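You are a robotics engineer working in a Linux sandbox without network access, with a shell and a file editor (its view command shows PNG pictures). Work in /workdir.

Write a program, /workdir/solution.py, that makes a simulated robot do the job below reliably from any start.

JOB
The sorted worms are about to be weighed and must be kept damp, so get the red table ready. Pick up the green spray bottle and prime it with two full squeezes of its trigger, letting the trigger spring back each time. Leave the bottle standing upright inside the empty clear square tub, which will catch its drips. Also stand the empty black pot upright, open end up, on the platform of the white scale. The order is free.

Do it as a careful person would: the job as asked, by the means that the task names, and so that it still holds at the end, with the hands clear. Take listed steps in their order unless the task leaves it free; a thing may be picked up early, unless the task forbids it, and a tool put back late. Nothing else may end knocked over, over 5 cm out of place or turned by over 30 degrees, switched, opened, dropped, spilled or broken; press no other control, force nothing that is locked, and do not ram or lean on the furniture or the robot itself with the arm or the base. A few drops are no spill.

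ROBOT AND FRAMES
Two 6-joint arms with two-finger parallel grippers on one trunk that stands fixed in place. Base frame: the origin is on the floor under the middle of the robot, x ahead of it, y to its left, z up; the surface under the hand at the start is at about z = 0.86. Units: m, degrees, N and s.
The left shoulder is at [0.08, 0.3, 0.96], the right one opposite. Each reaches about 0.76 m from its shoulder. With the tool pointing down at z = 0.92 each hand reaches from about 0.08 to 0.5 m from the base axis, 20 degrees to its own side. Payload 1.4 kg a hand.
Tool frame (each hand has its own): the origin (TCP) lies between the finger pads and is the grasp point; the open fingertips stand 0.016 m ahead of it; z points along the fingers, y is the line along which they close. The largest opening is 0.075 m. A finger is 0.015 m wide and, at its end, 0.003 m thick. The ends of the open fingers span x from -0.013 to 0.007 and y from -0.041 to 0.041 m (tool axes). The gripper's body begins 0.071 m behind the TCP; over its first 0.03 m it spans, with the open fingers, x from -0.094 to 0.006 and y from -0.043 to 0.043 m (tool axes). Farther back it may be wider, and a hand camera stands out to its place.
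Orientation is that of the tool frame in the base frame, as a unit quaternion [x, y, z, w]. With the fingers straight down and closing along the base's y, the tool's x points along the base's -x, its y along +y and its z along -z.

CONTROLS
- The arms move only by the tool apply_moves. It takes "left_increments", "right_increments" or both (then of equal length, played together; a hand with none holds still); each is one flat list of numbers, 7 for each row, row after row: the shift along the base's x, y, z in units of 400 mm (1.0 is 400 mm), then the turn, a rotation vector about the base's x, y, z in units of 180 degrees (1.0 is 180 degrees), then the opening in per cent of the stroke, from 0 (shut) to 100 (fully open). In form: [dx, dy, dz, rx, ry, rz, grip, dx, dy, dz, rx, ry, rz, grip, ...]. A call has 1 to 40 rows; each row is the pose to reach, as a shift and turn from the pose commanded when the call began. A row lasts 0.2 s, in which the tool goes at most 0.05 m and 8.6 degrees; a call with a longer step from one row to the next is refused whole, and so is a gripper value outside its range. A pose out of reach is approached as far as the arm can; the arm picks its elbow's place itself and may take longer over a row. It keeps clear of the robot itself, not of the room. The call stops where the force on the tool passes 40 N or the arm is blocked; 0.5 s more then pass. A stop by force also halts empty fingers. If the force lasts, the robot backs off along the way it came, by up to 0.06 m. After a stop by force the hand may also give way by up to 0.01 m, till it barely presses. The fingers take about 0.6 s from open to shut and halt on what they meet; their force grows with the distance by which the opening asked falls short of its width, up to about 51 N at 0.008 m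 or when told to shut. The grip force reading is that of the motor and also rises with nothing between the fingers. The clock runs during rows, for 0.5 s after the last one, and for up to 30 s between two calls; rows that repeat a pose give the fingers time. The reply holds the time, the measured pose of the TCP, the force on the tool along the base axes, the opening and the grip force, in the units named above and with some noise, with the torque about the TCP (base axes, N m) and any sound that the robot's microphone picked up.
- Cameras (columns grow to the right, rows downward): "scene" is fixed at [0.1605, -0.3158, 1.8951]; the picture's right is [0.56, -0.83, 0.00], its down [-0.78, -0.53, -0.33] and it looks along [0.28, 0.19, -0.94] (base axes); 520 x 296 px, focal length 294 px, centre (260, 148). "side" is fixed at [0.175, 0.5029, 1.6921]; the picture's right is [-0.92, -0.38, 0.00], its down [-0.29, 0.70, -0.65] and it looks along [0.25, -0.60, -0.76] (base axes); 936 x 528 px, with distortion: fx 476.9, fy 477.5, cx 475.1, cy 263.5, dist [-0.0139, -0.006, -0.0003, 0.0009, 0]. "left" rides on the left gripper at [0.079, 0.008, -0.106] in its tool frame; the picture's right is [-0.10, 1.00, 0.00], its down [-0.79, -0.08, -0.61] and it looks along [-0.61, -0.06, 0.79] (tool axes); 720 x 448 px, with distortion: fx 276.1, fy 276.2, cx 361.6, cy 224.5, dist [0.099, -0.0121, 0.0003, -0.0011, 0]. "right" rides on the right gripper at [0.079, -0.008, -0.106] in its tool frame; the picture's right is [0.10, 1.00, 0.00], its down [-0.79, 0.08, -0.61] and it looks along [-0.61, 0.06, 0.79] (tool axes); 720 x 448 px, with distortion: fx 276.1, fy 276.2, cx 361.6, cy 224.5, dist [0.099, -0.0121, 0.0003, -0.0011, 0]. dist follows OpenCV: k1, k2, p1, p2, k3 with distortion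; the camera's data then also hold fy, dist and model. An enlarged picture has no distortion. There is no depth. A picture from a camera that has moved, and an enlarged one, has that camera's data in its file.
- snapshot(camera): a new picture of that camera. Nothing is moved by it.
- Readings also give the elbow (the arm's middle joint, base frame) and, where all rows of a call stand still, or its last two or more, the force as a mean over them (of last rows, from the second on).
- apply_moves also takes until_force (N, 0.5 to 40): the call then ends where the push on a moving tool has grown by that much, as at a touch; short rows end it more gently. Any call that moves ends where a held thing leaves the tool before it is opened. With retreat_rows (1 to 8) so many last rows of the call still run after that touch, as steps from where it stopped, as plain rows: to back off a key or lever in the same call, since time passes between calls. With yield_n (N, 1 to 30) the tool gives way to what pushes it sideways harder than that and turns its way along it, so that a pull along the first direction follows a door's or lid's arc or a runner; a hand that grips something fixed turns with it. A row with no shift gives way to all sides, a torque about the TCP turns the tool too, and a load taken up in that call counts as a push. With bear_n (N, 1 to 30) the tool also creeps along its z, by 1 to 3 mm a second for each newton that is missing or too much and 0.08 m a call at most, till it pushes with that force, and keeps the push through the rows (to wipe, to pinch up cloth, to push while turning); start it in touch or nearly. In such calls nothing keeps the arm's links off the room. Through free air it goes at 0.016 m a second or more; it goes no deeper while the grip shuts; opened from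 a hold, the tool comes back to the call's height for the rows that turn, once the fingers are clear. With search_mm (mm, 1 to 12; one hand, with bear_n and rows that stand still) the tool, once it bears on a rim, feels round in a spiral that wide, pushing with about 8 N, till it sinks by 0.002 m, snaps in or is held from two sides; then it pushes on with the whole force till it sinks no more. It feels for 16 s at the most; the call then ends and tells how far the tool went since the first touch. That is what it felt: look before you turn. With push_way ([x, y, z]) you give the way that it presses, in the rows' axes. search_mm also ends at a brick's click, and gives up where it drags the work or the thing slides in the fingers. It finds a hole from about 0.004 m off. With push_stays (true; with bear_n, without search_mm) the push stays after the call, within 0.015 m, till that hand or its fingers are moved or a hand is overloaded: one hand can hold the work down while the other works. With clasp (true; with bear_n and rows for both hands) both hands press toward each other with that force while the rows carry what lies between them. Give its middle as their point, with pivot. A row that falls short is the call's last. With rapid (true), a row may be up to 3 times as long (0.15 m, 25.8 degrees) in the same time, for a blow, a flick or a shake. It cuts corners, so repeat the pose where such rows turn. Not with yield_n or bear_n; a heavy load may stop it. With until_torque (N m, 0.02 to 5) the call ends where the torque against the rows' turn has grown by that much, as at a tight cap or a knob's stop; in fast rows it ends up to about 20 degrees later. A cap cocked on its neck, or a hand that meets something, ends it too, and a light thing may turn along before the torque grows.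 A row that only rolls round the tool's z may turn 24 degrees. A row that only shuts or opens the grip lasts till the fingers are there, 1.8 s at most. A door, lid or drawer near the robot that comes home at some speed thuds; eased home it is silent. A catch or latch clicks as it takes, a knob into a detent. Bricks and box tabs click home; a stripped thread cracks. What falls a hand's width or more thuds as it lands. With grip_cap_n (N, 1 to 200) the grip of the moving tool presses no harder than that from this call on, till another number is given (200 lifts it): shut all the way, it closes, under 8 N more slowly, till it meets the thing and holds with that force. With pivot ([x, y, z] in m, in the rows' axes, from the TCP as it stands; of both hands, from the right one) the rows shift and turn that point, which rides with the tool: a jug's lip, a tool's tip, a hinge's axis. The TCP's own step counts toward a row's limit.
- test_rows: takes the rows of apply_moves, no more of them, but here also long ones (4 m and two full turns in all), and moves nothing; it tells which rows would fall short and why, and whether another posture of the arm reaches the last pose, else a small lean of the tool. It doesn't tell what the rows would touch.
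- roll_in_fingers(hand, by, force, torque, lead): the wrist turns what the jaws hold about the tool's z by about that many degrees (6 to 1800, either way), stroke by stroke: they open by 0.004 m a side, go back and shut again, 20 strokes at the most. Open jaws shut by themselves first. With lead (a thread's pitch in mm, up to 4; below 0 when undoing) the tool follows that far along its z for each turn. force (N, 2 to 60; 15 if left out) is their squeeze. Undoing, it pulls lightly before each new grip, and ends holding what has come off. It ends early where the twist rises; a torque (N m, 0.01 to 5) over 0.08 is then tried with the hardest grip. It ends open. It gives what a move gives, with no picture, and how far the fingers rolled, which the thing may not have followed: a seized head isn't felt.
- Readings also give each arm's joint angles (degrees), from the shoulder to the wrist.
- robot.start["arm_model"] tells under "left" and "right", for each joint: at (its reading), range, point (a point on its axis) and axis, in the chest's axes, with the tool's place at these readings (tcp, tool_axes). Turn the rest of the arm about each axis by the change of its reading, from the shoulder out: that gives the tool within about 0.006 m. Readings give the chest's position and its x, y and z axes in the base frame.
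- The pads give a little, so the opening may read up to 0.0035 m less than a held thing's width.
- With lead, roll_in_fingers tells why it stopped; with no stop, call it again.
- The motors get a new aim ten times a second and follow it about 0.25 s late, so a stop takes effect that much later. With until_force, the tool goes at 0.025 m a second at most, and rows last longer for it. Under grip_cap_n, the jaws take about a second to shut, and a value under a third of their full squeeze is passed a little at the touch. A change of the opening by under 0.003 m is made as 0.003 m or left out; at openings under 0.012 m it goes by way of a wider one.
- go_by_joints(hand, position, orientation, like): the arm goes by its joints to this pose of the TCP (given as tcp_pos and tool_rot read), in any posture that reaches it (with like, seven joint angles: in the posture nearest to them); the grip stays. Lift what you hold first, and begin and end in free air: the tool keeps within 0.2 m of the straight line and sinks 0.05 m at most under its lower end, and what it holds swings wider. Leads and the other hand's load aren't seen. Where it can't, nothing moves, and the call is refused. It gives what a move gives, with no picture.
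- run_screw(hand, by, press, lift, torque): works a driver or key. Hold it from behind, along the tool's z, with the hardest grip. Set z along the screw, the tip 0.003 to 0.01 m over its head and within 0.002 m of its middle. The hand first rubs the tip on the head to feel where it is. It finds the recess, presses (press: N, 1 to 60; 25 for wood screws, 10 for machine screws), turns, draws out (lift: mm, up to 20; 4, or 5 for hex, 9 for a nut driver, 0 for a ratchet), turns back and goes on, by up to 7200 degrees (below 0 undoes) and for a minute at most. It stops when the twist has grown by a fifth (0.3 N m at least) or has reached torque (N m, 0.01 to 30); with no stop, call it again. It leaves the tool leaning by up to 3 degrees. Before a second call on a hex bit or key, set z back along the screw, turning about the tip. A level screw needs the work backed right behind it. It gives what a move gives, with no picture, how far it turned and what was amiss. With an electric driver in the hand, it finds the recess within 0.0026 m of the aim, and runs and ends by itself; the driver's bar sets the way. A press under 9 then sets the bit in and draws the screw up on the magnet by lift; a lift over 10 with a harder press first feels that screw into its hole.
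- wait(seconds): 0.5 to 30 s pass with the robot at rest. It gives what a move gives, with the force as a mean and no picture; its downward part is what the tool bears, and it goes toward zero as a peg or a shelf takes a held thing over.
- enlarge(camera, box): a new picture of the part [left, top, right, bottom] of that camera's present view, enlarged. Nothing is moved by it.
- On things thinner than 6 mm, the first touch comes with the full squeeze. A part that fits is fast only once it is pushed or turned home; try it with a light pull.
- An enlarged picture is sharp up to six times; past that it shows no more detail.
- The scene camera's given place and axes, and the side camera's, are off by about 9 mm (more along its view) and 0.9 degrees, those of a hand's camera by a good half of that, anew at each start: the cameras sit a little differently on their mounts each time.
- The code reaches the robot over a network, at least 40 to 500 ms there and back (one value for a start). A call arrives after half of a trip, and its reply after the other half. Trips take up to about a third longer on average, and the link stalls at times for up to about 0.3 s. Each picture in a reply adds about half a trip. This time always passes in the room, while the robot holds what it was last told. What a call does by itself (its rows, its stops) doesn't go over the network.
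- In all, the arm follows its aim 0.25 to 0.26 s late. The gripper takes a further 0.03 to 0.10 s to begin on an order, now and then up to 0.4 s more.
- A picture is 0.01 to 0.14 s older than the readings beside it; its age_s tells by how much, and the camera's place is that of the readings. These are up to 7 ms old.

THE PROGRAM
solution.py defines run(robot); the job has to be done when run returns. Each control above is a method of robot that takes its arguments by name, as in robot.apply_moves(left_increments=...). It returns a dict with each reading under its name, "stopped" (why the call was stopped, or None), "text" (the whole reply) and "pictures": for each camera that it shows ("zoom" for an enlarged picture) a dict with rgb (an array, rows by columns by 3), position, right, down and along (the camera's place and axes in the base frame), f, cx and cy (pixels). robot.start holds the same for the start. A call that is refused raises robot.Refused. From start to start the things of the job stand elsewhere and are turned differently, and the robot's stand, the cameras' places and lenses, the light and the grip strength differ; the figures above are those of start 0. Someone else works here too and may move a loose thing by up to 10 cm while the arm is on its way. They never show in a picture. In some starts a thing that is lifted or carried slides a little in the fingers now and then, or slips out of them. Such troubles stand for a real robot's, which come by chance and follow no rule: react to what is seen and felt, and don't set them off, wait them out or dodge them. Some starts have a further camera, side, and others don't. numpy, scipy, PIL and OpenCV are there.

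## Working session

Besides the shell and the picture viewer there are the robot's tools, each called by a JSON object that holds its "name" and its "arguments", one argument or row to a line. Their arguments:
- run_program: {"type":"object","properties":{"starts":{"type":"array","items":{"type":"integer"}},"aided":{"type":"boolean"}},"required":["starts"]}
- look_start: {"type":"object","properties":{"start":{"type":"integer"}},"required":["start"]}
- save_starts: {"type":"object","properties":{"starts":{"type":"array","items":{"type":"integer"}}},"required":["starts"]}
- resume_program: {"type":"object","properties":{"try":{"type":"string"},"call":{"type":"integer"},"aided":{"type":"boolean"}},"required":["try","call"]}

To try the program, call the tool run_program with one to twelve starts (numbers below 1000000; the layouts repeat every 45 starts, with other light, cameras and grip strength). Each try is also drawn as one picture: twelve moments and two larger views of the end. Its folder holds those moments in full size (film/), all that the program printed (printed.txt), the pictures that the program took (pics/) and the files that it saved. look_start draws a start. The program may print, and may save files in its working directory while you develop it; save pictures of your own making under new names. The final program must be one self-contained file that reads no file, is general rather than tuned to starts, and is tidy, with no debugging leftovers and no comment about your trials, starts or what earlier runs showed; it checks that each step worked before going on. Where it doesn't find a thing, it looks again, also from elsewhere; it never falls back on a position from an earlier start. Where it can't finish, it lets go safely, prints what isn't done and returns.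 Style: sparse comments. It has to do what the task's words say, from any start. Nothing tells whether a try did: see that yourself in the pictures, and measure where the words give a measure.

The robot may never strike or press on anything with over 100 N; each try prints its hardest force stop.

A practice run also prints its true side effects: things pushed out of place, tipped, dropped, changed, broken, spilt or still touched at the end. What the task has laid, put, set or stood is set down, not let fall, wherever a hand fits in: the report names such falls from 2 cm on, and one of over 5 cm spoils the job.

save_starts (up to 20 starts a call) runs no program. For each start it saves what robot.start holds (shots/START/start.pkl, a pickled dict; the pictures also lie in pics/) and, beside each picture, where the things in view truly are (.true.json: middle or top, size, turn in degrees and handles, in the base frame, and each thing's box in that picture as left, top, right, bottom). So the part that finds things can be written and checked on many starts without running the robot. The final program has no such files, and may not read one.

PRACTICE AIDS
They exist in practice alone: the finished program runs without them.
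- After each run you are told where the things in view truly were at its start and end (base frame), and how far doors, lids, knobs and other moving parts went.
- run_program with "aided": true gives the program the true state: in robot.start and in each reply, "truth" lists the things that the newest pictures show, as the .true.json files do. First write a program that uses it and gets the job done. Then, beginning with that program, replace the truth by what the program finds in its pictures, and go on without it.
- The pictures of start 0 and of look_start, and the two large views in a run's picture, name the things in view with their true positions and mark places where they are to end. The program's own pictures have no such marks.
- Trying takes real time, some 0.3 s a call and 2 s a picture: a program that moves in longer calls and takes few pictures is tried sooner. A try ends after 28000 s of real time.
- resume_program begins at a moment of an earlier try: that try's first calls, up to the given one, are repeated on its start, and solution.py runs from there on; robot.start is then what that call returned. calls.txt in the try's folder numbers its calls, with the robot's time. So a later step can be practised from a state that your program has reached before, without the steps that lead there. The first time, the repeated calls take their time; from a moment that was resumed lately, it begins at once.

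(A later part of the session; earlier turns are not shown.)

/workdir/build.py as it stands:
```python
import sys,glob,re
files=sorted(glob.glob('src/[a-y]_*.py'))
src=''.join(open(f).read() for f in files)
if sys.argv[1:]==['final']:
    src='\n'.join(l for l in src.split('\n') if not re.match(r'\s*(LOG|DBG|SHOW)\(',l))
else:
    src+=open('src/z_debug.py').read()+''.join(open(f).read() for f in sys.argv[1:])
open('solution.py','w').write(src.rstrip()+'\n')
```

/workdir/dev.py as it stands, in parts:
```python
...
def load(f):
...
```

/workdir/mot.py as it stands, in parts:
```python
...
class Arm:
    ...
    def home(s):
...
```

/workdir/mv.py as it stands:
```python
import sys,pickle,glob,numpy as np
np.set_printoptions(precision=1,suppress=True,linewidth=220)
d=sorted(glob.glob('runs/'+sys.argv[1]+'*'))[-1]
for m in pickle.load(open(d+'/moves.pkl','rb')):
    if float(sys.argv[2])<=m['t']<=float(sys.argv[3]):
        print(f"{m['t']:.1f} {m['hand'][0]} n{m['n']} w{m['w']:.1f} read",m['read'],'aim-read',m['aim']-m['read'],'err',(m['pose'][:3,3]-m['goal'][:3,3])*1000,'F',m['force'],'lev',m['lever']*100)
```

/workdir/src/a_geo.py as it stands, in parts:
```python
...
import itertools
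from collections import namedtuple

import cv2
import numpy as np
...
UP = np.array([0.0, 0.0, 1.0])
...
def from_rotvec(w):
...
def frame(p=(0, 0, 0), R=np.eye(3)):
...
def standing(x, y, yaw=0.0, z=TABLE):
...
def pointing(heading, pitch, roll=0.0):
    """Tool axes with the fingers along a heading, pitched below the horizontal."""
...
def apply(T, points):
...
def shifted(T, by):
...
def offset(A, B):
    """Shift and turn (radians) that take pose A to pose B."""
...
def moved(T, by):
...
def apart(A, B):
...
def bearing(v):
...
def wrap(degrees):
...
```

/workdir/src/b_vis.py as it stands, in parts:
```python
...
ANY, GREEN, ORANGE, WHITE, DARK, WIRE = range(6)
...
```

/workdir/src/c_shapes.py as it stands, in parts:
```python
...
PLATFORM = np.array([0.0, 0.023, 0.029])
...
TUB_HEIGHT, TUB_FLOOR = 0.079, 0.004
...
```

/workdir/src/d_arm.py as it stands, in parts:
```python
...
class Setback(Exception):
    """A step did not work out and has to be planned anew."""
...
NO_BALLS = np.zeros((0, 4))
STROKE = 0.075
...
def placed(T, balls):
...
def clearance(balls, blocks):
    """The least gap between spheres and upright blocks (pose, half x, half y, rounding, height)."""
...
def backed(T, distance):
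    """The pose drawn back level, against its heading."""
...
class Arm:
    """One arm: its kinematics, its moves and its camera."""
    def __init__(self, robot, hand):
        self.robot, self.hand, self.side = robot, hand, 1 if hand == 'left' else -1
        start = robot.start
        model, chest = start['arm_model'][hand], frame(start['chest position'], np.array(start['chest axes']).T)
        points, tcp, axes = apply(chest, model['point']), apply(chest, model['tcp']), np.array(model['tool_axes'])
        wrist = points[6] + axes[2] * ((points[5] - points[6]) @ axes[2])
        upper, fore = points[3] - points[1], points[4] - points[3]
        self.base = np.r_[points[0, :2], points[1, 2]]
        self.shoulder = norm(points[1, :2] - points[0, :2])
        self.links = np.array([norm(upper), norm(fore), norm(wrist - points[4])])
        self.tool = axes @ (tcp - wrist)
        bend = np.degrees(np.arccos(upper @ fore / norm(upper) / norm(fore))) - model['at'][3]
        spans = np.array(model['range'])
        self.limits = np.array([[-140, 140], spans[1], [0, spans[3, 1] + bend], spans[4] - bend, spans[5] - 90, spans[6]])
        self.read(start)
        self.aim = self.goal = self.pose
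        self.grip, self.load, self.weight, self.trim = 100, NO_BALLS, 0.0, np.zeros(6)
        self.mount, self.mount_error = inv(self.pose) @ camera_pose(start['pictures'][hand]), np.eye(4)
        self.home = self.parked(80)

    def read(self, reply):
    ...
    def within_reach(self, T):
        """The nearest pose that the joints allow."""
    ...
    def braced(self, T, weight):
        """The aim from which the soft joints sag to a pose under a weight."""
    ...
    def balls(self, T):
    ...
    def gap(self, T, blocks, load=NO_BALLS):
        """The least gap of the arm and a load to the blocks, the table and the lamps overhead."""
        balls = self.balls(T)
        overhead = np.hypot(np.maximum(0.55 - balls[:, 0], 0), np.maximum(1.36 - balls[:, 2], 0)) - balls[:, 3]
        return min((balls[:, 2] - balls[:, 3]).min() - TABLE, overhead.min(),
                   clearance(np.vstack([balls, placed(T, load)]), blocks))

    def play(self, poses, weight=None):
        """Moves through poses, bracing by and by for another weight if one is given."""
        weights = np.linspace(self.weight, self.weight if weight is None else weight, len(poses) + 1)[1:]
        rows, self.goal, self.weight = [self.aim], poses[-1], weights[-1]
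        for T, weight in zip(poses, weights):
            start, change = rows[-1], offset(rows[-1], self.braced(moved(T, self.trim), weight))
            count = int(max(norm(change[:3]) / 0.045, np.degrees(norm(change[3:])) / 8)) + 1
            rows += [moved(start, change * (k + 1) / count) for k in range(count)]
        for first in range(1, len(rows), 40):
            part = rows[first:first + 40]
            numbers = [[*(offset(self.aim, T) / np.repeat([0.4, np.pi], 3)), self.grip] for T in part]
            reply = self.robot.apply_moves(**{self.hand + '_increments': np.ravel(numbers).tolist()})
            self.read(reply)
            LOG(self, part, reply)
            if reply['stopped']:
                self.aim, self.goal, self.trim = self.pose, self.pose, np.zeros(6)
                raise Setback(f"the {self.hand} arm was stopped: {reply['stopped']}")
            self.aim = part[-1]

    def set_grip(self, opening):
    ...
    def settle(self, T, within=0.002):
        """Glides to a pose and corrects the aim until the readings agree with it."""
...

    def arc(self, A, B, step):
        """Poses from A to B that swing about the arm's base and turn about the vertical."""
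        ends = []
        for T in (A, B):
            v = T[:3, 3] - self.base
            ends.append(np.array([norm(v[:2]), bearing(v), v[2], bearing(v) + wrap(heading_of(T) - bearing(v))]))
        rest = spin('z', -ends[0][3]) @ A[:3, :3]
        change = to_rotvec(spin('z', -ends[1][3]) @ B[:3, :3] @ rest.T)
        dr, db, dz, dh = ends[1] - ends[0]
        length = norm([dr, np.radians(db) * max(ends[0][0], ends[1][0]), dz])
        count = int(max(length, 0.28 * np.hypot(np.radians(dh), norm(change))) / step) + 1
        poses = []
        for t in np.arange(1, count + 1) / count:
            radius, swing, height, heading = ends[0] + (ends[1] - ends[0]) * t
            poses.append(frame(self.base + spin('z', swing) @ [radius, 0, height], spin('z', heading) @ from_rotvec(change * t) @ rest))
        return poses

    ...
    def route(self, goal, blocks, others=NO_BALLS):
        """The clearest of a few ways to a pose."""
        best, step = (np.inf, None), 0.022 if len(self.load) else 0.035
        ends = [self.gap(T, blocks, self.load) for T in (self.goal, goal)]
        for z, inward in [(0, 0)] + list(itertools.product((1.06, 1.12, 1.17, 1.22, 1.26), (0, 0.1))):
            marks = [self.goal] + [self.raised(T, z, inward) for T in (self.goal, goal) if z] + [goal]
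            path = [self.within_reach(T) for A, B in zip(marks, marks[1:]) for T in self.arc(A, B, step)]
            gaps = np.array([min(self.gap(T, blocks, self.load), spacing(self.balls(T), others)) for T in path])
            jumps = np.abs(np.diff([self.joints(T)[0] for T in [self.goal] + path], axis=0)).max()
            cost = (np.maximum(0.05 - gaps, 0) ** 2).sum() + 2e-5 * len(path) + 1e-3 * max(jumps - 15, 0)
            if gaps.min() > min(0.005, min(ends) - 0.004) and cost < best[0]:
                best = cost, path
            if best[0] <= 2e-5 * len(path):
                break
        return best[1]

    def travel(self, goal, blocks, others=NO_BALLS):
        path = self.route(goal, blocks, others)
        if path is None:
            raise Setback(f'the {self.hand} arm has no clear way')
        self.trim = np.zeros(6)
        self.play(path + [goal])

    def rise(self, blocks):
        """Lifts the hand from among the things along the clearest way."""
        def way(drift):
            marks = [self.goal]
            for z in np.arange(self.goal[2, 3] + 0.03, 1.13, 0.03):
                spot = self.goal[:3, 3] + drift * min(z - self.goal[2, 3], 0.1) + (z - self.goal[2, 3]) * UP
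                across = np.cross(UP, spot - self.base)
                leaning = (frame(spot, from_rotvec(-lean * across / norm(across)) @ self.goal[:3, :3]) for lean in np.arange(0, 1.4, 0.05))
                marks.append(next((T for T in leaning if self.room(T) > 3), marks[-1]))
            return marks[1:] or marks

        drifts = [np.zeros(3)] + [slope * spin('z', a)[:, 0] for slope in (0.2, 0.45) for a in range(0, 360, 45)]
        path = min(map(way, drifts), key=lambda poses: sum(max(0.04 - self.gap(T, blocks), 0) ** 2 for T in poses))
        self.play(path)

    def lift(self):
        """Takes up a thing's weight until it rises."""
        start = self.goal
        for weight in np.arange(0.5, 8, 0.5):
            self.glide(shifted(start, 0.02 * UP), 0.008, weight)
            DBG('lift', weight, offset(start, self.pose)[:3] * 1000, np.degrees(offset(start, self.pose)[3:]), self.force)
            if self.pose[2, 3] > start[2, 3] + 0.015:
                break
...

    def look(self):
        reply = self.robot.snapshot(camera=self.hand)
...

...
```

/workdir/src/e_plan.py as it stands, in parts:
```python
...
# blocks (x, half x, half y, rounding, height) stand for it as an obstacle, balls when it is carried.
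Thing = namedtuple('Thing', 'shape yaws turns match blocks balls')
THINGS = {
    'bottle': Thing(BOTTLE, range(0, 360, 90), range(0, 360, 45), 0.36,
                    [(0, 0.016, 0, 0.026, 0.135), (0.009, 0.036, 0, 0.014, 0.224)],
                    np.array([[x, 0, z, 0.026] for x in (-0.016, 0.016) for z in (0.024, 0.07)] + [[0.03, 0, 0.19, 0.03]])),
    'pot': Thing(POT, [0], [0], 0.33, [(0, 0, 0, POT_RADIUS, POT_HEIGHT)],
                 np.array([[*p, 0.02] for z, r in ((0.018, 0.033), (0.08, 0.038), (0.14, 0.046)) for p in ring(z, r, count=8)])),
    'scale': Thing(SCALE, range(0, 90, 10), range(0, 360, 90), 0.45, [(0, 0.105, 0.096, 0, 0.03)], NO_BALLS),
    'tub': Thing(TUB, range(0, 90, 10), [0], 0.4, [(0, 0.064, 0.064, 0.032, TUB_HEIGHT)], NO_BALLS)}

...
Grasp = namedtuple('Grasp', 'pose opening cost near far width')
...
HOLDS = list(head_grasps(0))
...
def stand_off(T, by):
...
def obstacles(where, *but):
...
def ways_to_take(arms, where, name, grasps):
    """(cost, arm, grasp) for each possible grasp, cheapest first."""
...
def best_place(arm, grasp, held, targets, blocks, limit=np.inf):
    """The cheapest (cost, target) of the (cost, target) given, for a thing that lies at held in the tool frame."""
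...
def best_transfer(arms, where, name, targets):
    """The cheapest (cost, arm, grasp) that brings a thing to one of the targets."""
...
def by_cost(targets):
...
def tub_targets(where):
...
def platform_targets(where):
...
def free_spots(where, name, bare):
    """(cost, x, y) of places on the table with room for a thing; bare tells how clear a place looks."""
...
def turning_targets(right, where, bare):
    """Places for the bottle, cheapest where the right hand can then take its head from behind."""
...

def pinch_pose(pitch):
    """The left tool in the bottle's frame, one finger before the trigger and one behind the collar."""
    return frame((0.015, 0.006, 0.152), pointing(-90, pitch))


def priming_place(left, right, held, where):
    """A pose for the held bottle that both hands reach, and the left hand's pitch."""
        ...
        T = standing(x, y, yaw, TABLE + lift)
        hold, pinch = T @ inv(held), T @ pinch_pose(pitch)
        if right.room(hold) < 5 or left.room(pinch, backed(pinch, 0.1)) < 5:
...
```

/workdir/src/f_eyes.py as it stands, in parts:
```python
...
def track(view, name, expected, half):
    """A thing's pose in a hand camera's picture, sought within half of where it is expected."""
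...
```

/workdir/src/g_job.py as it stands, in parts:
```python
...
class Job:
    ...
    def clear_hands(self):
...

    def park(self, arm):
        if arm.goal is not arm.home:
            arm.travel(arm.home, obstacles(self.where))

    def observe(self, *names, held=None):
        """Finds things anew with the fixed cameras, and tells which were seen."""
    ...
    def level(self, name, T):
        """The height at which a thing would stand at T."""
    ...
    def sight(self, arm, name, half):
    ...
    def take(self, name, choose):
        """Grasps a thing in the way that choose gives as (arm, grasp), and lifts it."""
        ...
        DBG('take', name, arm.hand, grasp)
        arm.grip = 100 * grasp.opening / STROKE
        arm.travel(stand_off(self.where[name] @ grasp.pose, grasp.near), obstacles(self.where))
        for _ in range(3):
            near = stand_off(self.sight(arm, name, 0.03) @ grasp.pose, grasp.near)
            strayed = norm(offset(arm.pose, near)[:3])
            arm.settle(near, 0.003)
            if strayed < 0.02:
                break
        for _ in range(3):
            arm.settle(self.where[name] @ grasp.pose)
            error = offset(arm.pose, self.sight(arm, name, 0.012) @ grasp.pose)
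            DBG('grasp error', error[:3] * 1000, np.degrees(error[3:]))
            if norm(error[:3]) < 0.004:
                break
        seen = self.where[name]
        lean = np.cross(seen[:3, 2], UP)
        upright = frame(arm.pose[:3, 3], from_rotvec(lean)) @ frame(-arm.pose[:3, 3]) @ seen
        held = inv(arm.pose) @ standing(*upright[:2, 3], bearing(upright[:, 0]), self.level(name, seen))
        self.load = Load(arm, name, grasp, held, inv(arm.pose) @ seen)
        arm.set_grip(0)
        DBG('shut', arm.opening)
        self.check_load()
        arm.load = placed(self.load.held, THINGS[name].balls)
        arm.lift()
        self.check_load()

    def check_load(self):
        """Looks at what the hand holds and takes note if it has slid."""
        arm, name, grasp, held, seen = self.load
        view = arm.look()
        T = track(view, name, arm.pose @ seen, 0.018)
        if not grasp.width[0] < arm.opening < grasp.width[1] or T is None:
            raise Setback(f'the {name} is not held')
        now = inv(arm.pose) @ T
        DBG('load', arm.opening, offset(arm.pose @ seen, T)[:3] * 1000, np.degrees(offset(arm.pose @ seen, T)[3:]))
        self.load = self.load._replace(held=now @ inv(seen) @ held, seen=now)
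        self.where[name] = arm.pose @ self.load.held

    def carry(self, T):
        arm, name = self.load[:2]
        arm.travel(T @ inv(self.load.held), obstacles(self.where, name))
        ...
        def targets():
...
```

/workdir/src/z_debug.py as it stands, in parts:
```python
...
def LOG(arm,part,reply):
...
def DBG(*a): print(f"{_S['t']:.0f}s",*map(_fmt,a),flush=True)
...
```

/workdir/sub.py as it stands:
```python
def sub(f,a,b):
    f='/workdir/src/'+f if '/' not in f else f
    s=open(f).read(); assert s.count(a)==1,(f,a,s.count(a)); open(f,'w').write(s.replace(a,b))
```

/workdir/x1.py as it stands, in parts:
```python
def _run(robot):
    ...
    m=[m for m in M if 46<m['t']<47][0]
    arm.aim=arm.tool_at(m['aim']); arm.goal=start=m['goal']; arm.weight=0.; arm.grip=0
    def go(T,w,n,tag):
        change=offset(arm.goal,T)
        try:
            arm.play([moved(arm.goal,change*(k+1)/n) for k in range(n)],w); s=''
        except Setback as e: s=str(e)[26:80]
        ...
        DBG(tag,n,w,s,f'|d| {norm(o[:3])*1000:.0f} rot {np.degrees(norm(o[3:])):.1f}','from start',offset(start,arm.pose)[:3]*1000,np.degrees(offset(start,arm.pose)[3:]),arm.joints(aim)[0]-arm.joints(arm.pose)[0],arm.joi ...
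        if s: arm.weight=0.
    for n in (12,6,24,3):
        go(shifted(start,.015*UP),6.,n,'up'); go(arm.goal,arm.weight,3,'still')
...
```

```bash
cd /workdir && grep -v 'TEXT\|STOPPED\|^  File\|^    [a-z~^]*[.(~]' $(ls -d runs/020*)/log.txt | cut -c1-200
```

```text
50s up 12 6  stopped in row 12 (right hand): the held thing left t |d| 24 rot 2.7 from start [ 4.2  1.7 71.5] [ 1.6 -9.7  0.3] [-0.  -1.1 -1.1 -0.5 -0.2  0. ] 40.36
52s still 3 0  |d| 0 rot 0.0 from start [ 4.2  1.7 71.6] [ 1.6 -9.7  0.3] [ 0. -0.  0. -0.  0.  0.] 40.33
55s down 12 0  |d| 25 rot 3.5 from start [ 0.5 -0.1 25.3] [ 0.4 -3.5  0.2] [ 0.1  1.2  0.5  1.8 -0.2  0.2] 44.7
56s up 6 6  |d| 8 rot 1.2 from start [ 3.1  0.7 87. ] [  1.8 -11.2   0.1] [ 0.  -0.8  0.6 -1.  -0.1  0.1] 38.64
58s still 3 6  |d| 8 rot 1.2 from start [ 3.1  0.6 87.4] [  1.8 -11.2   0.1] [ 0.  -0.8  0.7 -1.1 -0.1  0.1] 38.52
61s down 12 0  |d| 25 rot 3.6 from start [ 1.2  0.2 25.2] [ 0.4 -3.6  0. ] [-0.   1.   0.7  2.   0.   0.2] 44.55
66s up 24 6  |d| 14 rot 1.5 from start [ 4.   0.2 81.1] [  2.  -10.8  -0. ] [ 0.1 -0.9 -0.3 -0.4 -0.  -0.2] 39.47
67s still 3 6  |d| 14 rot 1.5 from start [ 4.1  0.3 81.1] [  2.  -10.8  -0. ] [ 0.  -0.9 -0.2 -0.4 -0.  -0.2] 39.4
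70s down 12 0  |d| 25 rot 3.4 from start [-0.2  0.2 25. ] [ 0.3 -3.4  0.1] [-0.   1.4  0.3  1.8 -0.   0.2] 44.92
72s up 3 6  |d| 9 rot 1.0 from start [ 3.8  1.1 86.2] [  1.9 -11.3   0. ] [-0.  -0.9  0.5 -0.6  0.   0. ] 38.73
73s still 3 6  |d| 9 rot 0.9 from start [ 4.   0.6 86.5] [  1.8 -11.5   0. ] [ 0.  -0.9  0.4 -0.3 -0.   0.1] 38.85
76s down 12 0  |d| 25 rot 3.5 from start [ 0.4 -1.3 24.8] [ 0.5 -3.5 -0.1] [ 0.1  1.3  0.3  1.9 -0.   0.1] 44.89
78s steps 5 2  |d| 3 rot 0.2 from start [ 0.7 -0.  39.2] [ 0.7 -4.  -0. ] [ 0.   0.4 -1.   0.5  0.  -0. ] 41.56
78s steps 1 2.5  |d| 3 rot 0.3 from start [ 1.4  0.3 45.4] [ 0.8 -4.9 -0.1] [-0.   0.1 -0.6  0.2  0.1 -0. ] 41
79s steps 1 3  |d| 4 rot 0.5 from start [ 2.   0.6 50.8] [ 0.9 -5.7  0.1] [ 0.  -0.  -0.4 -0.  -0.1  0.1] 40.64
80s steps 1 3.5  |d| 4 rot 0.6 from start [ 2.6  1.5 57.4] [ 1.  -6.7  0. ] [-0.1 -0.3  0.1 -0.3  0.1  0.1] 39.99
81s steps 1 4  |d| 8 rot 1.0 from start [ 3.4  0.6 60.5] [ 1.2 -7.2 -0. ] [-0.  -0.6  0.2 -0.6  0.   0. ] 39.73
82s steps 1 4.5  |d| 10 rot 1.3 from start [ 3.7  0.9 65.3] [ 1.4 -8.   0. ] [-0.  -0.8  0.3 -0.9 -0.  -0.1] 39.41
82s steps 1 5  |d| 11 rot 0.9 from start [ 4.5  1.4 71.6] [ 1.6 -9.4  0. ] [-0.1 -0.9  0.1 -0.1  0.   0. ] 39.49
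83s steps 1 5.5  |d| 15 rot 1.6 from start [ 4.7  1.2 73.6] [ 1.6 -9.7  0.1] [-0.  -1.1  0.  -0.5 -0.1  0. ] 39.38
84s steps 1 6  |d| 11 rot 0.9 from start [ 4.2  0.8 84.5] [  1.9 -11.4  -0.1] [-0.  -0.9  0.  -0.   0.1 -0. ] 39.2
85s steps 1 6.5  |d| 14 rot 1.4 from start [ 3.9  0.8 88.3] [  2.  -12.    0.2] [ 0.  -1.  -0.2 -0.3 -0.2  0. ] 39.24
86s steps 1 7  |d| 14 rot 1.4 from start [ 3.7  1.1 95. ] [  2.1 -13.1   0.1] [-0.  -1.1 -0.1 -0.2 -0.1  0.1] 38.95
89s down 12 0  |d| 25 rot 3.2 from start [-0.3 -1.3 25.4] [ 0.5 -3.2 -0.2] [0.1 1.3 0.6 1.3 0.2 0. ] 44.59
```

```bash
cd /workdir && python3 - <<'EOF'
s=open('x1.py').read()
s=s.replace("""        if s: arm.weight=0.
""","""        if s:
            arm.weight=0.
            if 'left' in s:
                arm.set_grip(STROKE); arm.settle(start); arm.set_grip(0); DBG('regrasp',arm.opening)
""").replace("(12,6,24,3)","(12,12,6,24,3)")
open('x1.py','w').write(s)
EOF
python3 build.py x1.py
```

```text
(no output)
```

{"name": "resume_program", "arguments": {
  "try": "016_start12",
  "call": 28
}}

```text
start 12: the program ran to its end; ended at 101 s after 31 calls; force stops 0; side effects: mister is still touched; picture: runs/021_start12/film.png
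truly, at the start (base frame, m): water mister middle [0.74, -0.225, 0.972], turned 173.0 degrees; water mister trigger middle [0.771, -0.229, 1.04], turned to -0.0 degrees (shut 0.0, open 20.0); weigh tub top [0.455, -0.407, 0.864], turned -31.0 degrees; black pot middle [0.448, 0.197, 0.936], turned -10.0 degrees; scale platform top [0.671, 0.046, 0.889], turned 67.0 degrees; clear weighing tub middle [0.455, -0.407, 0.899], turned -31.0 degrees; scale power key middle [0.724, -0.065, 0.882], slid to -0.0 (shut 0.0, open 0.002); scale middle [0.693, 0.036, 0.875], turned 67.0 degrees
truly, at the end (base frame, m): water mister middle [0.744, -0.225, 0.973], turned 173.0 degrees; water mister trigger middle [0.774, -0.229, 1.04], turned to -0.0 degrees (shut 0.0, open 20.0); weigh tub top [0.455, -0.407, 0.864], turned -31.0 degrees; black pot middle [0.448, 0.197, 0.936], turned -10.0 degrees; scale platform top [0.671, 0.046, 0.889], turned 67.0 degrees; scale power key middle [0.724, -0.065, 0.882], slid to -0.0 (shut 0.0, open 0.002); scale middle [0.693, 0.036, 0.875], turned 67.0 degrees; big lamp cord middle [0.914, -0.311, 1.347]; sponge middle [0.95, -0.01, 0.876]; tare key middle [0.787, 0.084, 0.882], slid to -0.0 (shut 0.0, open 0.002); clear weighing tub middle [0.455, -0.407, 0.899], turned -31.0 degrees; small lamp middle [0.738, -0.402, 1.449], turned to 0.0 degrees (shut -30.0, open 30.0)
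truly, parts that move: water mister trigger turns from 0 (shut) to 20 (open) degrees: -0 at the start, -0 to -0 on the way, -0 at the end; scale power key slides from 0 (shut) to 2 (open) mm: -0 at the start, -0 to -0 on the way, -0 at the end; tare key slides from 0 (shut) to 2 (open) mm: -0 at the start, -0 to -0 on the way, -0 at the end; small lamp turns from -30 (shut) to 30 (open) degrees: 0 at the start, 0 to 0 on the way, 0 at the end; small lamp knob turns from 0 (shut) to 90 (open) degrees: 90 at the start, 90 to 90 on the way, 90 at the end
101s down 12 0  |d| 2 rot 0.3 from start [ 1.2  0.5 -1.1] [ 0.  -0.3  0.2] [ 0.  -0.2 -0.2  0.6 -0.2  0.1] 45.37
```

```bash
cd /workdir && grep -v 'STOPPED\|stopped in.*measured\|^  File\|^    [a-z~^]*[.(~]' $(ls -d runs/021*)/log.txt | cut -c1-200
```

```text
50s up 12 6  stopped in row 12 (right hand): the held thing left t |d| 22 rot 2.9 from start [ 4.1  1.6 73.6] [ 1.6 -9.5  0.4] [ 0.  -1.2 -0.3 -1.4 -0.4  0.1] 39.51
56s regrasp 0.0238
57s still 3 0  |d| 2 rot 0.1 from start [-0.6  0.7 -1.3] [ 0.  -0.1  0.1] [-0.1  0.2 -0.8  0.6 -0.   0. ] 45.98
60s down 12 0  |d| 2 rot 0.1 from start [-0.5  0.7 -1.3] [ 0.  -0.1  0.1] [-0.1  0.2 -0.7  0.6 -0.   0. ] 45.93
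63s up 12 6  |d| 78 rot 11.6 from start [ 0.8  1.2 16.8] [ 0.2 -0.9  0.1] [-0.1 -2.6 -2.8 -6.2 -0.  -0.1] 42.05
64s still 3 6  |d| 78 rot 11.6 from start [ 0.8  1.3 17. ] [ 0.2 -0.9  0.1] [-0.1 -2.6 -2.8 -6.2 -0.  -0.1] 41.98
67s down 12 0  |d| 3 rot 0.3 from start [ 1.7  1.7 -1.1] [-0.2 -0.3  0.1] [-0.2 -0.5  0.3  0.4  0.1  0.2] 44.93
69s up 6 6  |d| 86 rot 12.1 from start [0.5 2.3 9.5] [ 0.  -0.4  0.4] [-0.1 -2.6 -4.  -5.4 -0.2  0.1] 43.26
70s still 3 6  |d| 85 rot 12.1 from start [0.5 2.3 9.8] [ 0.  -0.4  0.4] [-0.1 -2.6 -4.  -5.5 -0.2  0.1] 43.18
73s down 12 0  |d| 2 rot 0.4 from start [ 1.   2.2 -0.7] [-0.1 -0.3  0.3] [-0.1 -0.2 -0.1  0.5 -0.2  0.1] 45.26
79s up 24 6  |d| 82 rot 11.9 from start [ 0.8  1.8 13.4] [ 0.2 -0.6  0.3] [-0.1 -2.7 -3.2 -6.1 -0.2 -0.1] 42.39
80s still 3 6  |d| 82 rot 11.9 from start [ 0.9  1.8 13.3] [ 0.2 -0.6  0.3] [-0.1 -2.7 -3.1 -6.1 -0.2 -0.1] 42.36
83s down 12 0  |d| 2 rot 0.3 from start [ 1.3  0.6 -1. ] [-0.1 -0.3  0.2] [-0.  -0.3 -0.   0.6 -0.1  0.1] 45.25
84s up 3 6  |d| 80 rot 11.5 from start [ 1.   1.3 15.6] [ 0.2 -1.   0.3] [-0.  -2.5 -3.3 -5.7 -0.2 -0. ] 42.5
85s still 3 6  |d| 79 rot 11.5 from start [ 0.9  0.6 15.8] [ 0.2 -1.   0.3] [ 0.  -2.5 -3.3 -5.7 -0.3  0. ] 42.56
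88s down 12 0  |d| 2 rot 0.4 from start [ 0.9  0.5 -1.2] [-0.2 -0.3  0.2] [-0.  -0.1 -0.4  0.9 -0.1  0.3] 45.65
90s steps 5 2  |d| 41 rot 6.1 from start [-2.3  1.6  0.8] [-0.4  1.9  0.2] [-0.2 -1.  -2.1 -3.   0.   0. ] 42.64
91s steps 1 2.5  |d| 47 rot 7.1 from start [-2.4  1.   1.6] [-0.4  1.9  0.2] [-0.1 -1.2 -2.1 -3.7 -0.   0.1] 42.54
92s steps 1 3  |d| 53 rot 8.0 from start [-2.3  0.9  2. ] [-0.4  1.7  0.2] [-0.1 -1.4 -2.5 -4.1 -0.   0.1] 42.7
92s steps 1 3.5  |d| 60 rot 8.9 from start [-2.   0.7  1.9] [-0.2  1.5  0.1] [-0.1 -1.6 -2.8 -4.4 -0.1 -0. ] 42.91
93s steps 1 4  |d| 66 rot 9.9 from start [-1.6 -0.   2. ] [-0.2  1.5  0.1] [ 0.  -1.9 -2.8 -5.1 -0.2 -0. ] 42.73
94s steps 1 4.5  |d| 73 rot 11.0 from start [-1.6  0.2  2.5] [-0.2  1.5  0.1] [-0.  -2.2 -2.9 -5.9 -0.1 -0. ] 42.58
95s steps 1 5  |d| 77 rot 11.4 from start [-0.7  0.4  4.5] [-0.2  1.   0.2] [ 0.  -2.4 -3.1 -5.9 -0.2  0. ] 42.69
96s steps 1 5.5  |d| 81 rot 12.0 from start [-0.3  0.6  7.1] [-0.   0.5  0.2] [-0.  -2.5 -3.3 -6.1 -0.2 -0. ] 42.69
96s steps 1 6  |d| 85 rot 12.5 from start [ 0.4  3.3 10.4] [0.2 0.  0.4] [-0.2 -2.9 -2.9 -6.8 -0.2 -0.2] 42.08
97s steps 1 6.5  |d| 83 rot 12.5 from start [ 1.5  1.6 18.8] [ 0.4 -1.   0.3] [-0.  -3.  -2.3 -7.2 -0.2 -0.2] 41.32
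98s steps 1 7  |d| 88 rot 13.1 from start [ 2.1  2.1 21. ] [ 0.4 -1.5  0.2] [-0.1 -3.3 -2.4 -7.4 -0.2 -0.1] 41.25
101s down 12 0  |d| 2 rot 0.3 from start [ 1.2  0.5 -1.1] [ 0.  -0.3  0.2] [ 0.  -0.2 -0.2  0.6 -0.2  0.1] 45.37
```

```bash
cd /workdir && cat > x1.py <<'EOF'
def _run(robot):
    import pickle
    print(robot.start['text'])
    class R: start=pickle.load(open('/workdir/shots/25/start.pkl','rb'))
    arm=Arm(R,'right'); arm.robot=robot
    arm.read(robot.start); p0=arm.pose; arm.aim=arm.goal=p0; arm.grip=0
    arm.play([p0]*3); DBG('still',offset(p0,arm.pose)[:3]*1000,np.degrees(offset(p0,arm.pose)[3:]))
    T=frame((.57,-.155,1.15),pointing(18,25))
    for T in (T,shifted(T,[0,0,.01]),shifted(T,[-.05,0,0])):
        A=arm.braced(T,6.)
        try:
            r=robot.go_by_joints(hand='right',position=A[:3,3].tolist(),orientation=Rotation.from_matrix(A[:3,:3]).as_quat().tolist())
            arm.read(r); print(r['text'][:0],[l for l in r['text'].split('\n') if not l.startswith(('left','right','chest'))])
        except Exception as e: print('refused',e)
        arm.aim=A; arm.goal=T; arm.weight=6.
        DBG('joints',offset(T,arm.pose)[:3]*1000,np.degrees(offset(T,arm.pose)[3:]),arm.opening)
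        arm.play([T]*2)
        DBG('still',offset(T,arm.pose)[:3]*1000,np.degrees(offset(T,arm.pose)[3:]))
EOF
python3 build.py x1.py
```

```text
(no output)
```

{"name": "resume_program", "arguments": {
  "try": "017_start25",
  "call": 80
}}

```text
start 25: the program ran to its end; ended at 103 s after 7 calls; force stops 0; side effects: weigh tub was pushed out of place; mister is still touched; picture: runs/022_start25/film.png
truly, at the start (base frame, m): water mister middle [0.684, -0.154, 0.972], turned -162.0 degrees; water mister trigger middle [0.713, -0.145, 1.04], turned to -0.0 degrees (shut 0.0, open 20.0); weigh tub top [0.498, -0.21, 0.864], turned 95.0 degrees; black pot middle [0.51, 0.307, 0.936], turned 91.0 degrees; scale platform top [0.663, 0.053, 0.889], turned 1.0 degrees; clear weighing tub middle [0.498, -0.21, 0.899], turned 95.0 degrees; scale power key middle [0.584, -0.041, 0.882], slid to -0.0 (shut 0.0, open 0.002); scale middle [0.663, 0.03, 0.875], turned 1.0 degrees
truly, at the end (base frame, m): water mister middle [0.52, -0.154, 1.075], turned -162.0 degrees; water mister trigger middle [0.547, -0.141, 1.143], turned to -0.0 degrees (shut 0.0, open 20.0); weigh tub top [0.117, -0.551, 0.004], turned -43.0 degrees; black pot middle [0.51, 0.307, 0.936], turned 91.0 degrees; scale platform top [0.663, 0.053, 0.889], turned 1.0 degrees; scale power key middle [0.584, -0.041, 0.882], slid to -0.0 (shut 0.0, open 0.002); scale middle [0.663, 0.03, 0.875], turned 1.0 degrees; tare key middle [0.746, -0.037, 0.882], slid to -0.0 (shut 0.0, open 0.002); small lamp middle [0.788, -0.352, 1.449], turned to 0.0 degrees (shut -30.0, open 30.0)
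truly, parts that move: water mister trigger turns from 0 (shut) to 20 (open) degrees: -0 at the start, -0 to -0 on the way, -0 at the end; scale power key slides from 0 (shut) to 2 (open) mm: -0 at the start, -0 to -0 on the way, -0 at the end; tare key slides from 0 (shut) to 2 (open) mm: -0 at the start, -0 to -0 on the way, -0 at the end; small lamp turns from -30 (shut) to 30 (open) degrees: 0 at the start, 0 to 0 on the way, 0 at the end
103s still [1.5 1.7 1.4] [ 0.4 -0.2  0.4]
```

```bash
cd /workdir && grep -v '^left\|^chest' $(ls -d runs/022*)/log.txt | cut -c1-300
```

```text
time: 95.8
right_tcp_pos: [0.5777, -0.1641, 1.1228]
right_tool_rot: [-0.118, 0.873, 0.108, 0.462]
right_ft_force: [0.4, -0.5, -5.7]
right_wrist_torque: [0.04, -0.08, 0.03]
right_opening: 0.0237
right_grasp_force: 53.8
right_joint angles: [12.5, 23.3, 0.0, 59.6, 40.7, 83.1, 0.8]
right_elbow: [0.182, -0.273, 1.2018]
right joints allow a turn about the tool's z of: [110.0, -120.0]
stops so far: 1
stopped in row 9 (right hand): the arm was blocked; the commanded pose is now the measured one
  TEXT stops so far: 1
97s still [-0.1 -0.2 -1.8] [-0.   0.2  0. ]
 ['time: 98.1', 'stops so far: 1']
97s joints [3.9 1.  3.6] [ 0.7 -0.3  0. ] 0.0237
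  TEXT stops so far: 1
99s still [3.  0.7 1.7] [ 0.6 -0.2 -0. ]
 ['time: 100.0', 'stops so far: 1']
99s joints [0.9 0.5 0.1] [ 0.6 -0.4 -0. ] 0.0237
  TEXT stops so far: 1
101s still [0.9 0.6 0.4] [ 0.6 -0.4 -0. ]
 ['time: 102.1', 'stops so far: 1']
101s joints [1.9 1.9 2.7] [ 0.5 -0.3  0.4] 0.0237
  TEXT stops so far: 1
103s still [1.5 1.7 1.4] [ 0.4 -0.2  0.4]
```

```bash
cd /workdir
python3 - <<'EOF'
from sub import sub
s=open('src/d_arm.py').read()
a=s.index('    def play(self'); b=s.index('    def arc(self')
s=s[:a]+'''    def play(self, poses, step=0.012, weight=None):
        """Eases through poses by about step a row, bracing by and by for another weight if one is given."""
        marks, gain = [self.goal] + poses, 0 if weight is None else weight - self.weight
        changes = [offset(A, B) for A, B in zip(marks, marks[1:])]
        lengths = np.cumsum([0] + [max(norm(change[:3]), 0.28 * norm(change[3:])) + 1e-6 for change in changes])
        count = int(max(lengths[-1] / step, 1.5 * abs(gain))) + 1
        speeds = np.convolve(np.ones(count), np.ones(min(count + 1, 5 if len(self.load) else 3)))
        rows = [self.aim]
        for share in np.cumsum(speeds) / speeds.sum():
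            at = np.interp(share * lengths[-1], lengths, range(len(marks)))
            i = min(int(at), len(changes) - 1)
            T = moved(moved(marks[i], changes[i] * (at - i)), self.trim)
            start, change = rows[-1], offset(rows[-1], self.braced(T, self.weight + share * gain))
            parts = int(max(norm(change[:3]) / 0.045, np.degrees(norm(change[3:])) / 8)) + 1
            rows += [moved(start, change * (k + 1) / parts) for k in range(parts)]
        self.goal, self.weight = poses[-1], self.weight + gain
        for first in range(1, len(rows), 40):
            self.send(rows[first:first + 40])

    def send(self, rows):
        numbers = [[*(offset(self.aim, T) / np.repeat([0.4, np.pi], 3)), self.grip] for T in rows]
        reply = self.robot.apply_moves(**{self.hand + '_increments': np.ravel(numbers).tolist()})
        self.read(reply)
        LOG(self, rows, reply)
        self.aim = rows[-1]
        if reply['stopped']:
            if 'left the tool' in reply['stopped']:
                self.unload()
            self.regain()
            raise Setback(reply['stopped'])
        return reply

    def unload(self):
        self.load, self.weight = NO_BALLS, 0.0

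    def regain(self):
        """A stop leaves the robot's aim unknown, so it is set anew."""
        self.goal, self.trim, self.aim = self.pose, np.zeros(6), self.braced(self.pose, self.weight)
        with suppress(self.robot.Refused):
            self.read(self.robot.go_by_joints(hand=self.hand, position=self.aim[:3, 3].tolist(),
                                              orientation=Rotation.from_matrix(self.aim[:3, :3]).as_quat().tolist()))

    def set_grip(self, opening):
        self.grip = 100 * opening / STROKE
        return self.send([self.aim] * 3)

    def settle(self, T, within=0.002):
        """Goes straight to a pose and trims the aim until the readings agree with it; gives the distance left."""
        self.play([T])
        for _ in range(8):
            error = offset(self.pose, T)
            trim = self.trim + error * np.repeat([0.9, 0.6], 3)
            if norm(error[:3]) < within and np.degrees(norm(error[3:])) < 1.5 or norm(trim[:3]) > 0.035:
                break
            self.trim = trim
            self.play([T])
        return norm(offset(self.pose, T)[:3])

'''+s[b:]
a=s.index('    def lift(self'); b=s.index('    def look(self')
s=s[:a]+'''    def lift(self, weight, height):
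        """Takes up a thing of about this weight, and learns from the sag how heavy it is."""
        top = shifted(self.goal, height * UP)
        self.play([shifted(self.goal, 0.012 * UP)], 0.006, weight)
        self.play([top], 0.008)
        for _ in range(3):
            short = self.within_reach(top)[2, 3] - self.pose[2, 3]
            DBG('lift', self.weight, offset(top, self.pose)[:3] * 1000, np.degrees(offset(top, self.pose)[3:]), self.opening)
            if abs(short) < 0.016:
                break
            self.play([top], weight=np.clip(self.weight + short / 0.016, 0, 9))

    def lower(self, T):
        """Brings the load down from just above a pose until its support has taken the weight."""
        self.play([T], 0.005)
        self.play([shifted(T, -0.006 * UP)], 0.005, 0.0)
        for _ in range(6):
            DBG('lower', (self.goal[2, 3] - T[2, 3]) * 1000, offset(T, self.pose)[:3] * 1000, np.degrees(offset(T, self.pose)[3:]), self.force)
            if self.pose[2, 3] - self.goal[2, 3] > 0.014:
                break
            self.play([shifted(self.goal, -0.008 * UP)], 0.005)
        self.play([self.pose])

'''+s[b:]
open('src/d_arm.py','w').write(s)
sub('a_geo.py','from collections import namedtuple\n','from collections import namedtuple\nfrom contextlib import suppress\n')
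sub('d_arm.py',"""        balls = self.balls(T)
        overhead""","""        balls = np.vstack([self.balls(T), placed(T, load)])
        overhead""")
sub('d_arm.py',"""overhead.min(),
                   clearance(np.vstack([balls, placed(T, load)]), blocks))""","overhead.min(), clearance(balls, blocks))")
sub('d_arm.py',"best, step = (np.inf, None), 0.022 if len(self.load) else 0.035","best = np.inf, None")
sub('d_arm.py',"self.arc(A, B, step)]","self.arc(A, B)]")
sub('d_arm.py',"def arc(self, A, B, step):","def arc(self, A, B):")
sub('d_arm.py',"norm(change))) / step) + 1\n        poses","norm(change))) / 0.025) + 1\n        poses")
sub('d_arm.py',"self.play(path + [goal])","self.play(path + [goal], 0.022 if len(self.load) else 0.035)")
sub('d_arm.py',"        self.play(path)\n","        self.play(path, 0.025)\n")
sub('d_arm.py',"""        self.grip, self.load, self.weight, self.trim = 100, NO_BALLS, 0.0, np.zeros(6)
""","""        self.grip, self.trim, self.at_work = 100, np.zeros(6), None
        self.unload()
""")
sub('e_plan.py',"'shape yaws turns match blocks balls'","'shape yaws turns match weight blocks balls'")
sub('e_plan.py',"range(0, 360, 45), 0.36,","range(0, 360, 45), 0.36, 6.0,")
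sub('e_plan.py',"[0], [0], 0.33,","[0], [0], 0.33, 1.0,")
sub('e_plan.py',"range(0, 360, 90), 0.45,","range(0, 360, 90), 0.45, None,")
sub('e_plan.py',"[0], 0.4,","[0], 0.4, None,")
sub('e_plan.py','''def pinch_pose(pitch):
    """The left tool in the bottle's frame, one finger before the trigger and one behind the collar."""
    return frame((0.015, 0.006, 0.152), pointing(-90, pitch))
''','''def pinch_grasp(pitch):
    """One finger before the trigger and one behind the collar; its width is that with the trigger pressed home."""
    return Grasp(frame((0.015, 0.006, 0.152), pointing(-90, pitch)), STROKE, 0, (0.07, 0), (0.1, 0), (0.043, 0.054))
''')
sub('e_plan.py',"T @ pinch_pose(pitch)","T @ pinch_grasp(pitch).pose")

s=open('src/g_job.py').read()
a=s.index("        arm.grip = 100 * grasp.opening / STROKE")
s=s[:a]+'''        arm.grip = 100 * grasp.opening / STROKE
        arm.travel(stand_off(self.where[name] @ grasp.pose, grasp.near), obstacles(self.where))
        for _ in range(3):
            near = stand_off(self.sight(arm, name, 0.03) @ grasp.pose, grasp.near)
            strayed = norm(offset(arm.pose, near)[:3])
            arm.settle(near, 0.003)
            if strayed < 0.02:
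                break
        self.close_in(arm, name, grasp)
        seen = self.where[name]
        lean = np.cross(seen[:3, 2], UP)
        upright = frame(arm.pose[:3, 3], from_rotvec(lean)) @ frame(-arm.pose[:3, 3]) @ seen
        held = inv(arm.pose) @ standing(*upright[:2, 3], bearing(upright[:, 0]), self.level(name, seen))
        seen = inv(arm.pose) @ seen
        arm.set_grip(0)
        DBG('shut', arm.opening)
        self.load = Load(arm, name, grasp, held, seen)
        self.check_load()
        arm.load = placed(self.load.held, THINGS[name].balls)
        arm.lift(THINGS[name].weight, 0.035)
        self.check_load()

    def close_in(self, arm, name, grasp):
        """Brings the open fingers round a thing, guided by the hand's camera."""
        arm.at_work = grasp
        for _ in range(4):
            arm.settle(self.where[name] @ grasp.pose)
            error = offset(arm.pose, self.sight(arm, name, 0.012) @ grasp.pose)
            DBG('grasp error', error[:3] * 1000, np.degrees(error[3:]))
            if norm(error[:3]) < 0.0035:
                return
        if norm(error[:3]) > 0.007:
            raise Setback(f'the {arm.hand} hand does not get to its place on the {name}')

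    def check_load(self):
        """Looks at what the hand holds and takes note if it has slid."""
        arm, name, grasp, held, seen = self.load
        T = track(arm.look(), name, arm.pose @ seen, 0.018)
        if not grasp.width[0] < arm.opening < grasp.width[1] or T is None:
            raise Setback(f'the {name} is not held well')
        now = inv(arm.pose) @ T
        DBG('load', arm.opening, offset(arm.pose @ seen, T)[:3] * 1000, np.degrees(offset(arm.pose @ seen, T)[3:]))
        self.load = self.load._replace(held=now @ inv(seen) @ held, seen=now)
        self.where[name] = arm.pose @ self.load.held

    def carry(self, T):
        arm, name = self.load[:2]
        arm.travel(T @ inv(self.load.held), obstacles(self.where, name))
        self.check_load()
        arm.settle(T @ inv(self.load.held), 0.005)
        self.where[name] = arm.pose @ self.load.held

    def best_target(self, targets):
        arm, name, grasp, held, _ = self.load
        yaw = bearing(self.where[name][:, 0])
        options = by_cost((cost + 0.003 * abs(wrap(bearing(T[:, 0]) - yaw)), T) for cost, T in targets)
        target = best_place(arm, grasp, held, options, obstacles(self.where, name))[1]
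        if target is None:
            raise Setback(f'no place in reach for the {name}')
        return target

    def put(self, targets, above, support=None):
        """Sets the load down on the best of targets(), having looked from above it whether the support is still there."""
        arm, name = self.load[:2]
        target = self.best_target(targets())
        for _ in range(4):
            self.carry(shifted(target, above * UP))
            if support is None:
                break
            if not self.observe(support, held=(name, self.where[name])):
                raise Setback(f'the {support} is not seen')
            hovering, target = target, self.best_target(targets())
            if apart(hovering, target) < 0.035:
                break
        T = target @ inv(self.load.held)
        arm.settle(shifted(T, above * UP), 0.004)
        if arm.settle(shifted(T, 0.02 * UP), 0.004) > 0.025:
            raise Setback(f'the {name} does not come down')
        arm.lower(T)
        self.where[name], self.load = target, None
        self.withdraw(arm)

    def withdraw(self, arm, others=NO_BALLS):
        """Opens the hand, backs it away from its work and parks it."""
        if arm.at_work:
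            grasp, arm.at_work = arm.at_work, None
            arm.set_grip(grasp.opening)
            arm.unload()
            DBG('let go', offset(arm.goal, arm.pose)[:3] * 1000)
            arm.play([stand_off(arm.goal, np.multiply(grasp.near, 1.2))])
        arm.grip = 100
        self.park(arm, others)

    def recover(self):
        """Frees both hands after a setback; what is held is set down first."""
        if self.load and not len(self.load.arm.load):
            self.load = None
        holder = self.load and self.load.arm
        for arm in self.arms:
            if arm is not holder:
                self.withdraw(arm, holder.balls(holder.pose) if holder else NO_BALLS)
        if holder:
            name = self.load.name
            spots = by_cost(free_spots(self.where, name, self.bare))[:40]
            self.put(lambda: [(cost, standing(x, y, yaw)) for cost, x, y in spots for yaw in range(0, 360, 15)], 0.035)

    def transfer(self, name, targets, above=0.035, support=None):
        self.take(name, lambda: possible(best_transfer(self.arms, self.where, name, targets())[1:]))
        self.put(targets, above, support)

    def prime_and_stow(self):
        self.take('bottle', lambda: possible((ways_to_take([self.right], self.where, 'bottle', HOLDS) + [(0, None, None)])[0][1:]))
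        self.prime()
        self.put(lambda: tub_targets(self.where), TUB_HEIGHT + 0.03, 'tub')

    def prime(self):
        """Works the trigger with the left hand while the right one holds the bottle."""
        left, right = self.arms
        _, T, pitch = priming_place(left, right, self.load.held, self.where)
        if T is None:
            raise Setback('no place where both hands reach the bottle')
        self.carry(T)
        pinch, others = pinch_grasp(pitch), right.balls(right.pose)
        left.travel(stand_off(self.where['bottle'] @ pinch.pose, pinch.far), obstacles(self.where), others)
        left.settle(backed(self.sight(left, 'bottle', 0.04) @ pinch.pose, 0.045), 0.003)
        self.sight(left, 'bottle', 0.012)
        while self.squeezes < 2:
            self.close_in(left, 'bottle', pinch)
            clicked = 'click' in left.set_grip(0)['text']
            DBG('squeezed', left.opening, clicked)
            full = clicked or pinch.width[0] < left.opening < pinch.width[1]
            left.set_grip(STROKE)
            if not full:
                raise Setback('the trigger did not go all the way')
            self.squeezes += 1
        self.withdraw(left, others)
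        self.check_load()

    def bottle_in_tub(self):
        return apart(self.where['bottle'], self.where['tub']) < 0.055

    def pot_on_scale(self):
        return (np.abs(apply(inv(self.where['scale']), self.where['pot'][:3, 3]) - PLATFORM)[:2] < [0.052, 0.02]).all()

    def left_to_do(self):
        known = set(self.where)
        steps = {'prime the bottle': self.squeezes >= 2,
                 'stand the bottle in the tub': known >= {'bottle', 'tub'} and self.bottle_in_tub(),
                 'stand the pot on the scale': known >= {'pot', 'scale'} and self.pot_on_scale()}
        return [step for step, done in steps.items() if not done]

    def advance(self):
        """Takes the next step toward what is left to do."""
        if self.squeezes < 2:
            ways = ways_to_take([self.right], self.where, 'bottle', HOLDS)
            if ways and ways[0][0] < 2.5:
                self.prime_and_stow()
            else:
                places = turning_targets(self.right, self.where, self.bare)
                self.transfer('bottle', lambda: places)
        elif not self.bottle_in_tub():
            self.transfer('bottle', lambda: tub_targets(self.where), TUB_HEIGHT + 0.03, 'tub')
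        else:
            self.transfer('pot', lambda: platform_targets(self.where), support='scale')


Load = namedtuple('Load', 'arm name grasp held seen')


def possible(way):
    if way[0] is None:
        raise Setback('no grasp in reach')
    return way


def run(robot):
    job = Job(robot)
    job.clear_hands()
    for _ in range(12):
        try:
            job.recover()
            missing = set(THINGS) - job.observe(*THINGS)
            if missing:
                print('Not seen:', *missing)
                return
            if not job.left_to_do():
                print('The job is done.')
                return
            job.advance()
        except Setback as setback:
            print('Setback:', setback)
    print('Not done:', ', '.join(job.left_to_do()))
'''
s=s.replace('''    def park(self, arm):
        if arm.goal is not arm.home:
            arm.travel(arm.home, obstacles(self.where))''','''    def park(self, arm, others=NO_BALLS):
        if arm.goal is not arm.home:
            arm.travel(arm.home, obstacles(self.where), others)''')
open('src/g_job.py','w').write(s)
EOF
python3 build.py; cat > l.sh <<'EOF'
#!/bin/bash
# l.sh RUN [pattern]: compact log
d=$(ls -d runs/$1* | tail -1)
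grep -v 'TEXT stops so far\|TEXT stopped\|# *[0-9]* \(scene\|side\) \(bottle\|pot\|scale\|tub\) 0.[5-9]\|^    [a-z~^]*[.(~]' $d/log.txt | grep -e "${2:-.}" | cut -c1-190
EOF
chmod +x l.sh
```

```text
(no output)
```

{"name": "run_program", "arguments": {
  "starts": [12],
  "aided": true
}}

```text
start 12: the program ran to its end; ended at 298 s after 212 calls; force stops 0; side effects: none; picture: runs/023_start12/film.png
truly, at the start (base frame, m): water mister middle [0.74, -0.225, 0.972], turned 173.0 degrees; water mister trigger middle [0.771, -0.229, 1.04], turned to -0.0 degrees (shut 0.0, open 20.0); weigh tub top [0.455, -0.407, 0.864], turned -31.0 degrees; black pot middle [0.448, 0.197, 0.936], turned -10.0 degrees; scale platform top [0.671, 0.046, 0.889], turned 67.0 degrees; clear weighing tub middle [0.455, -0.407, 0.899], turned -31.0 degrees; scale power key middle [0.724, -0.065, 0.882], slid to -0.0 (shut 0.0, open 0.002); scale middle [0.693, 0.036, 0.875], turned 67.0 degrees
truly, at the end (base frame, m): water mister middle [0.473, -0.403, 0.976], turned -161.0 degrees; water mister trigger middle [0.502, -0.393, 1.044], turned to -0.0 degrees (shut 0.0, open 20.0); weigh tub top [0.456, -0.407, 0.864], turned -31.0 degrees; black pot middle [0.679, 0.037, 0.966], turned -57.0 degrees
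truly, parts that move: water mister trigger turns from 0 (shut) to 20 (open) degrees: -0 at the start, -0 to 20 on the way, -0 at the end; scale power key slides from 0 (shut) to 2 (open) mm: -0 at the start, -0 to -0 on the way, -0 at the end; tare key slides from 0 (shut) to 2 (open) mm: -0 at the start, -0 to -0 on the way, -0 at the end; small lamp turns from -30 (shut) to 30 (open) degrees: 0 at the start, 0 to 0 on the way, 0 at the end; small lamp knob turns from 0 (shut) to 90 (open) degrees: 90 at the start, 90 to 90 on the way, 90 at the end
The job is done.
```

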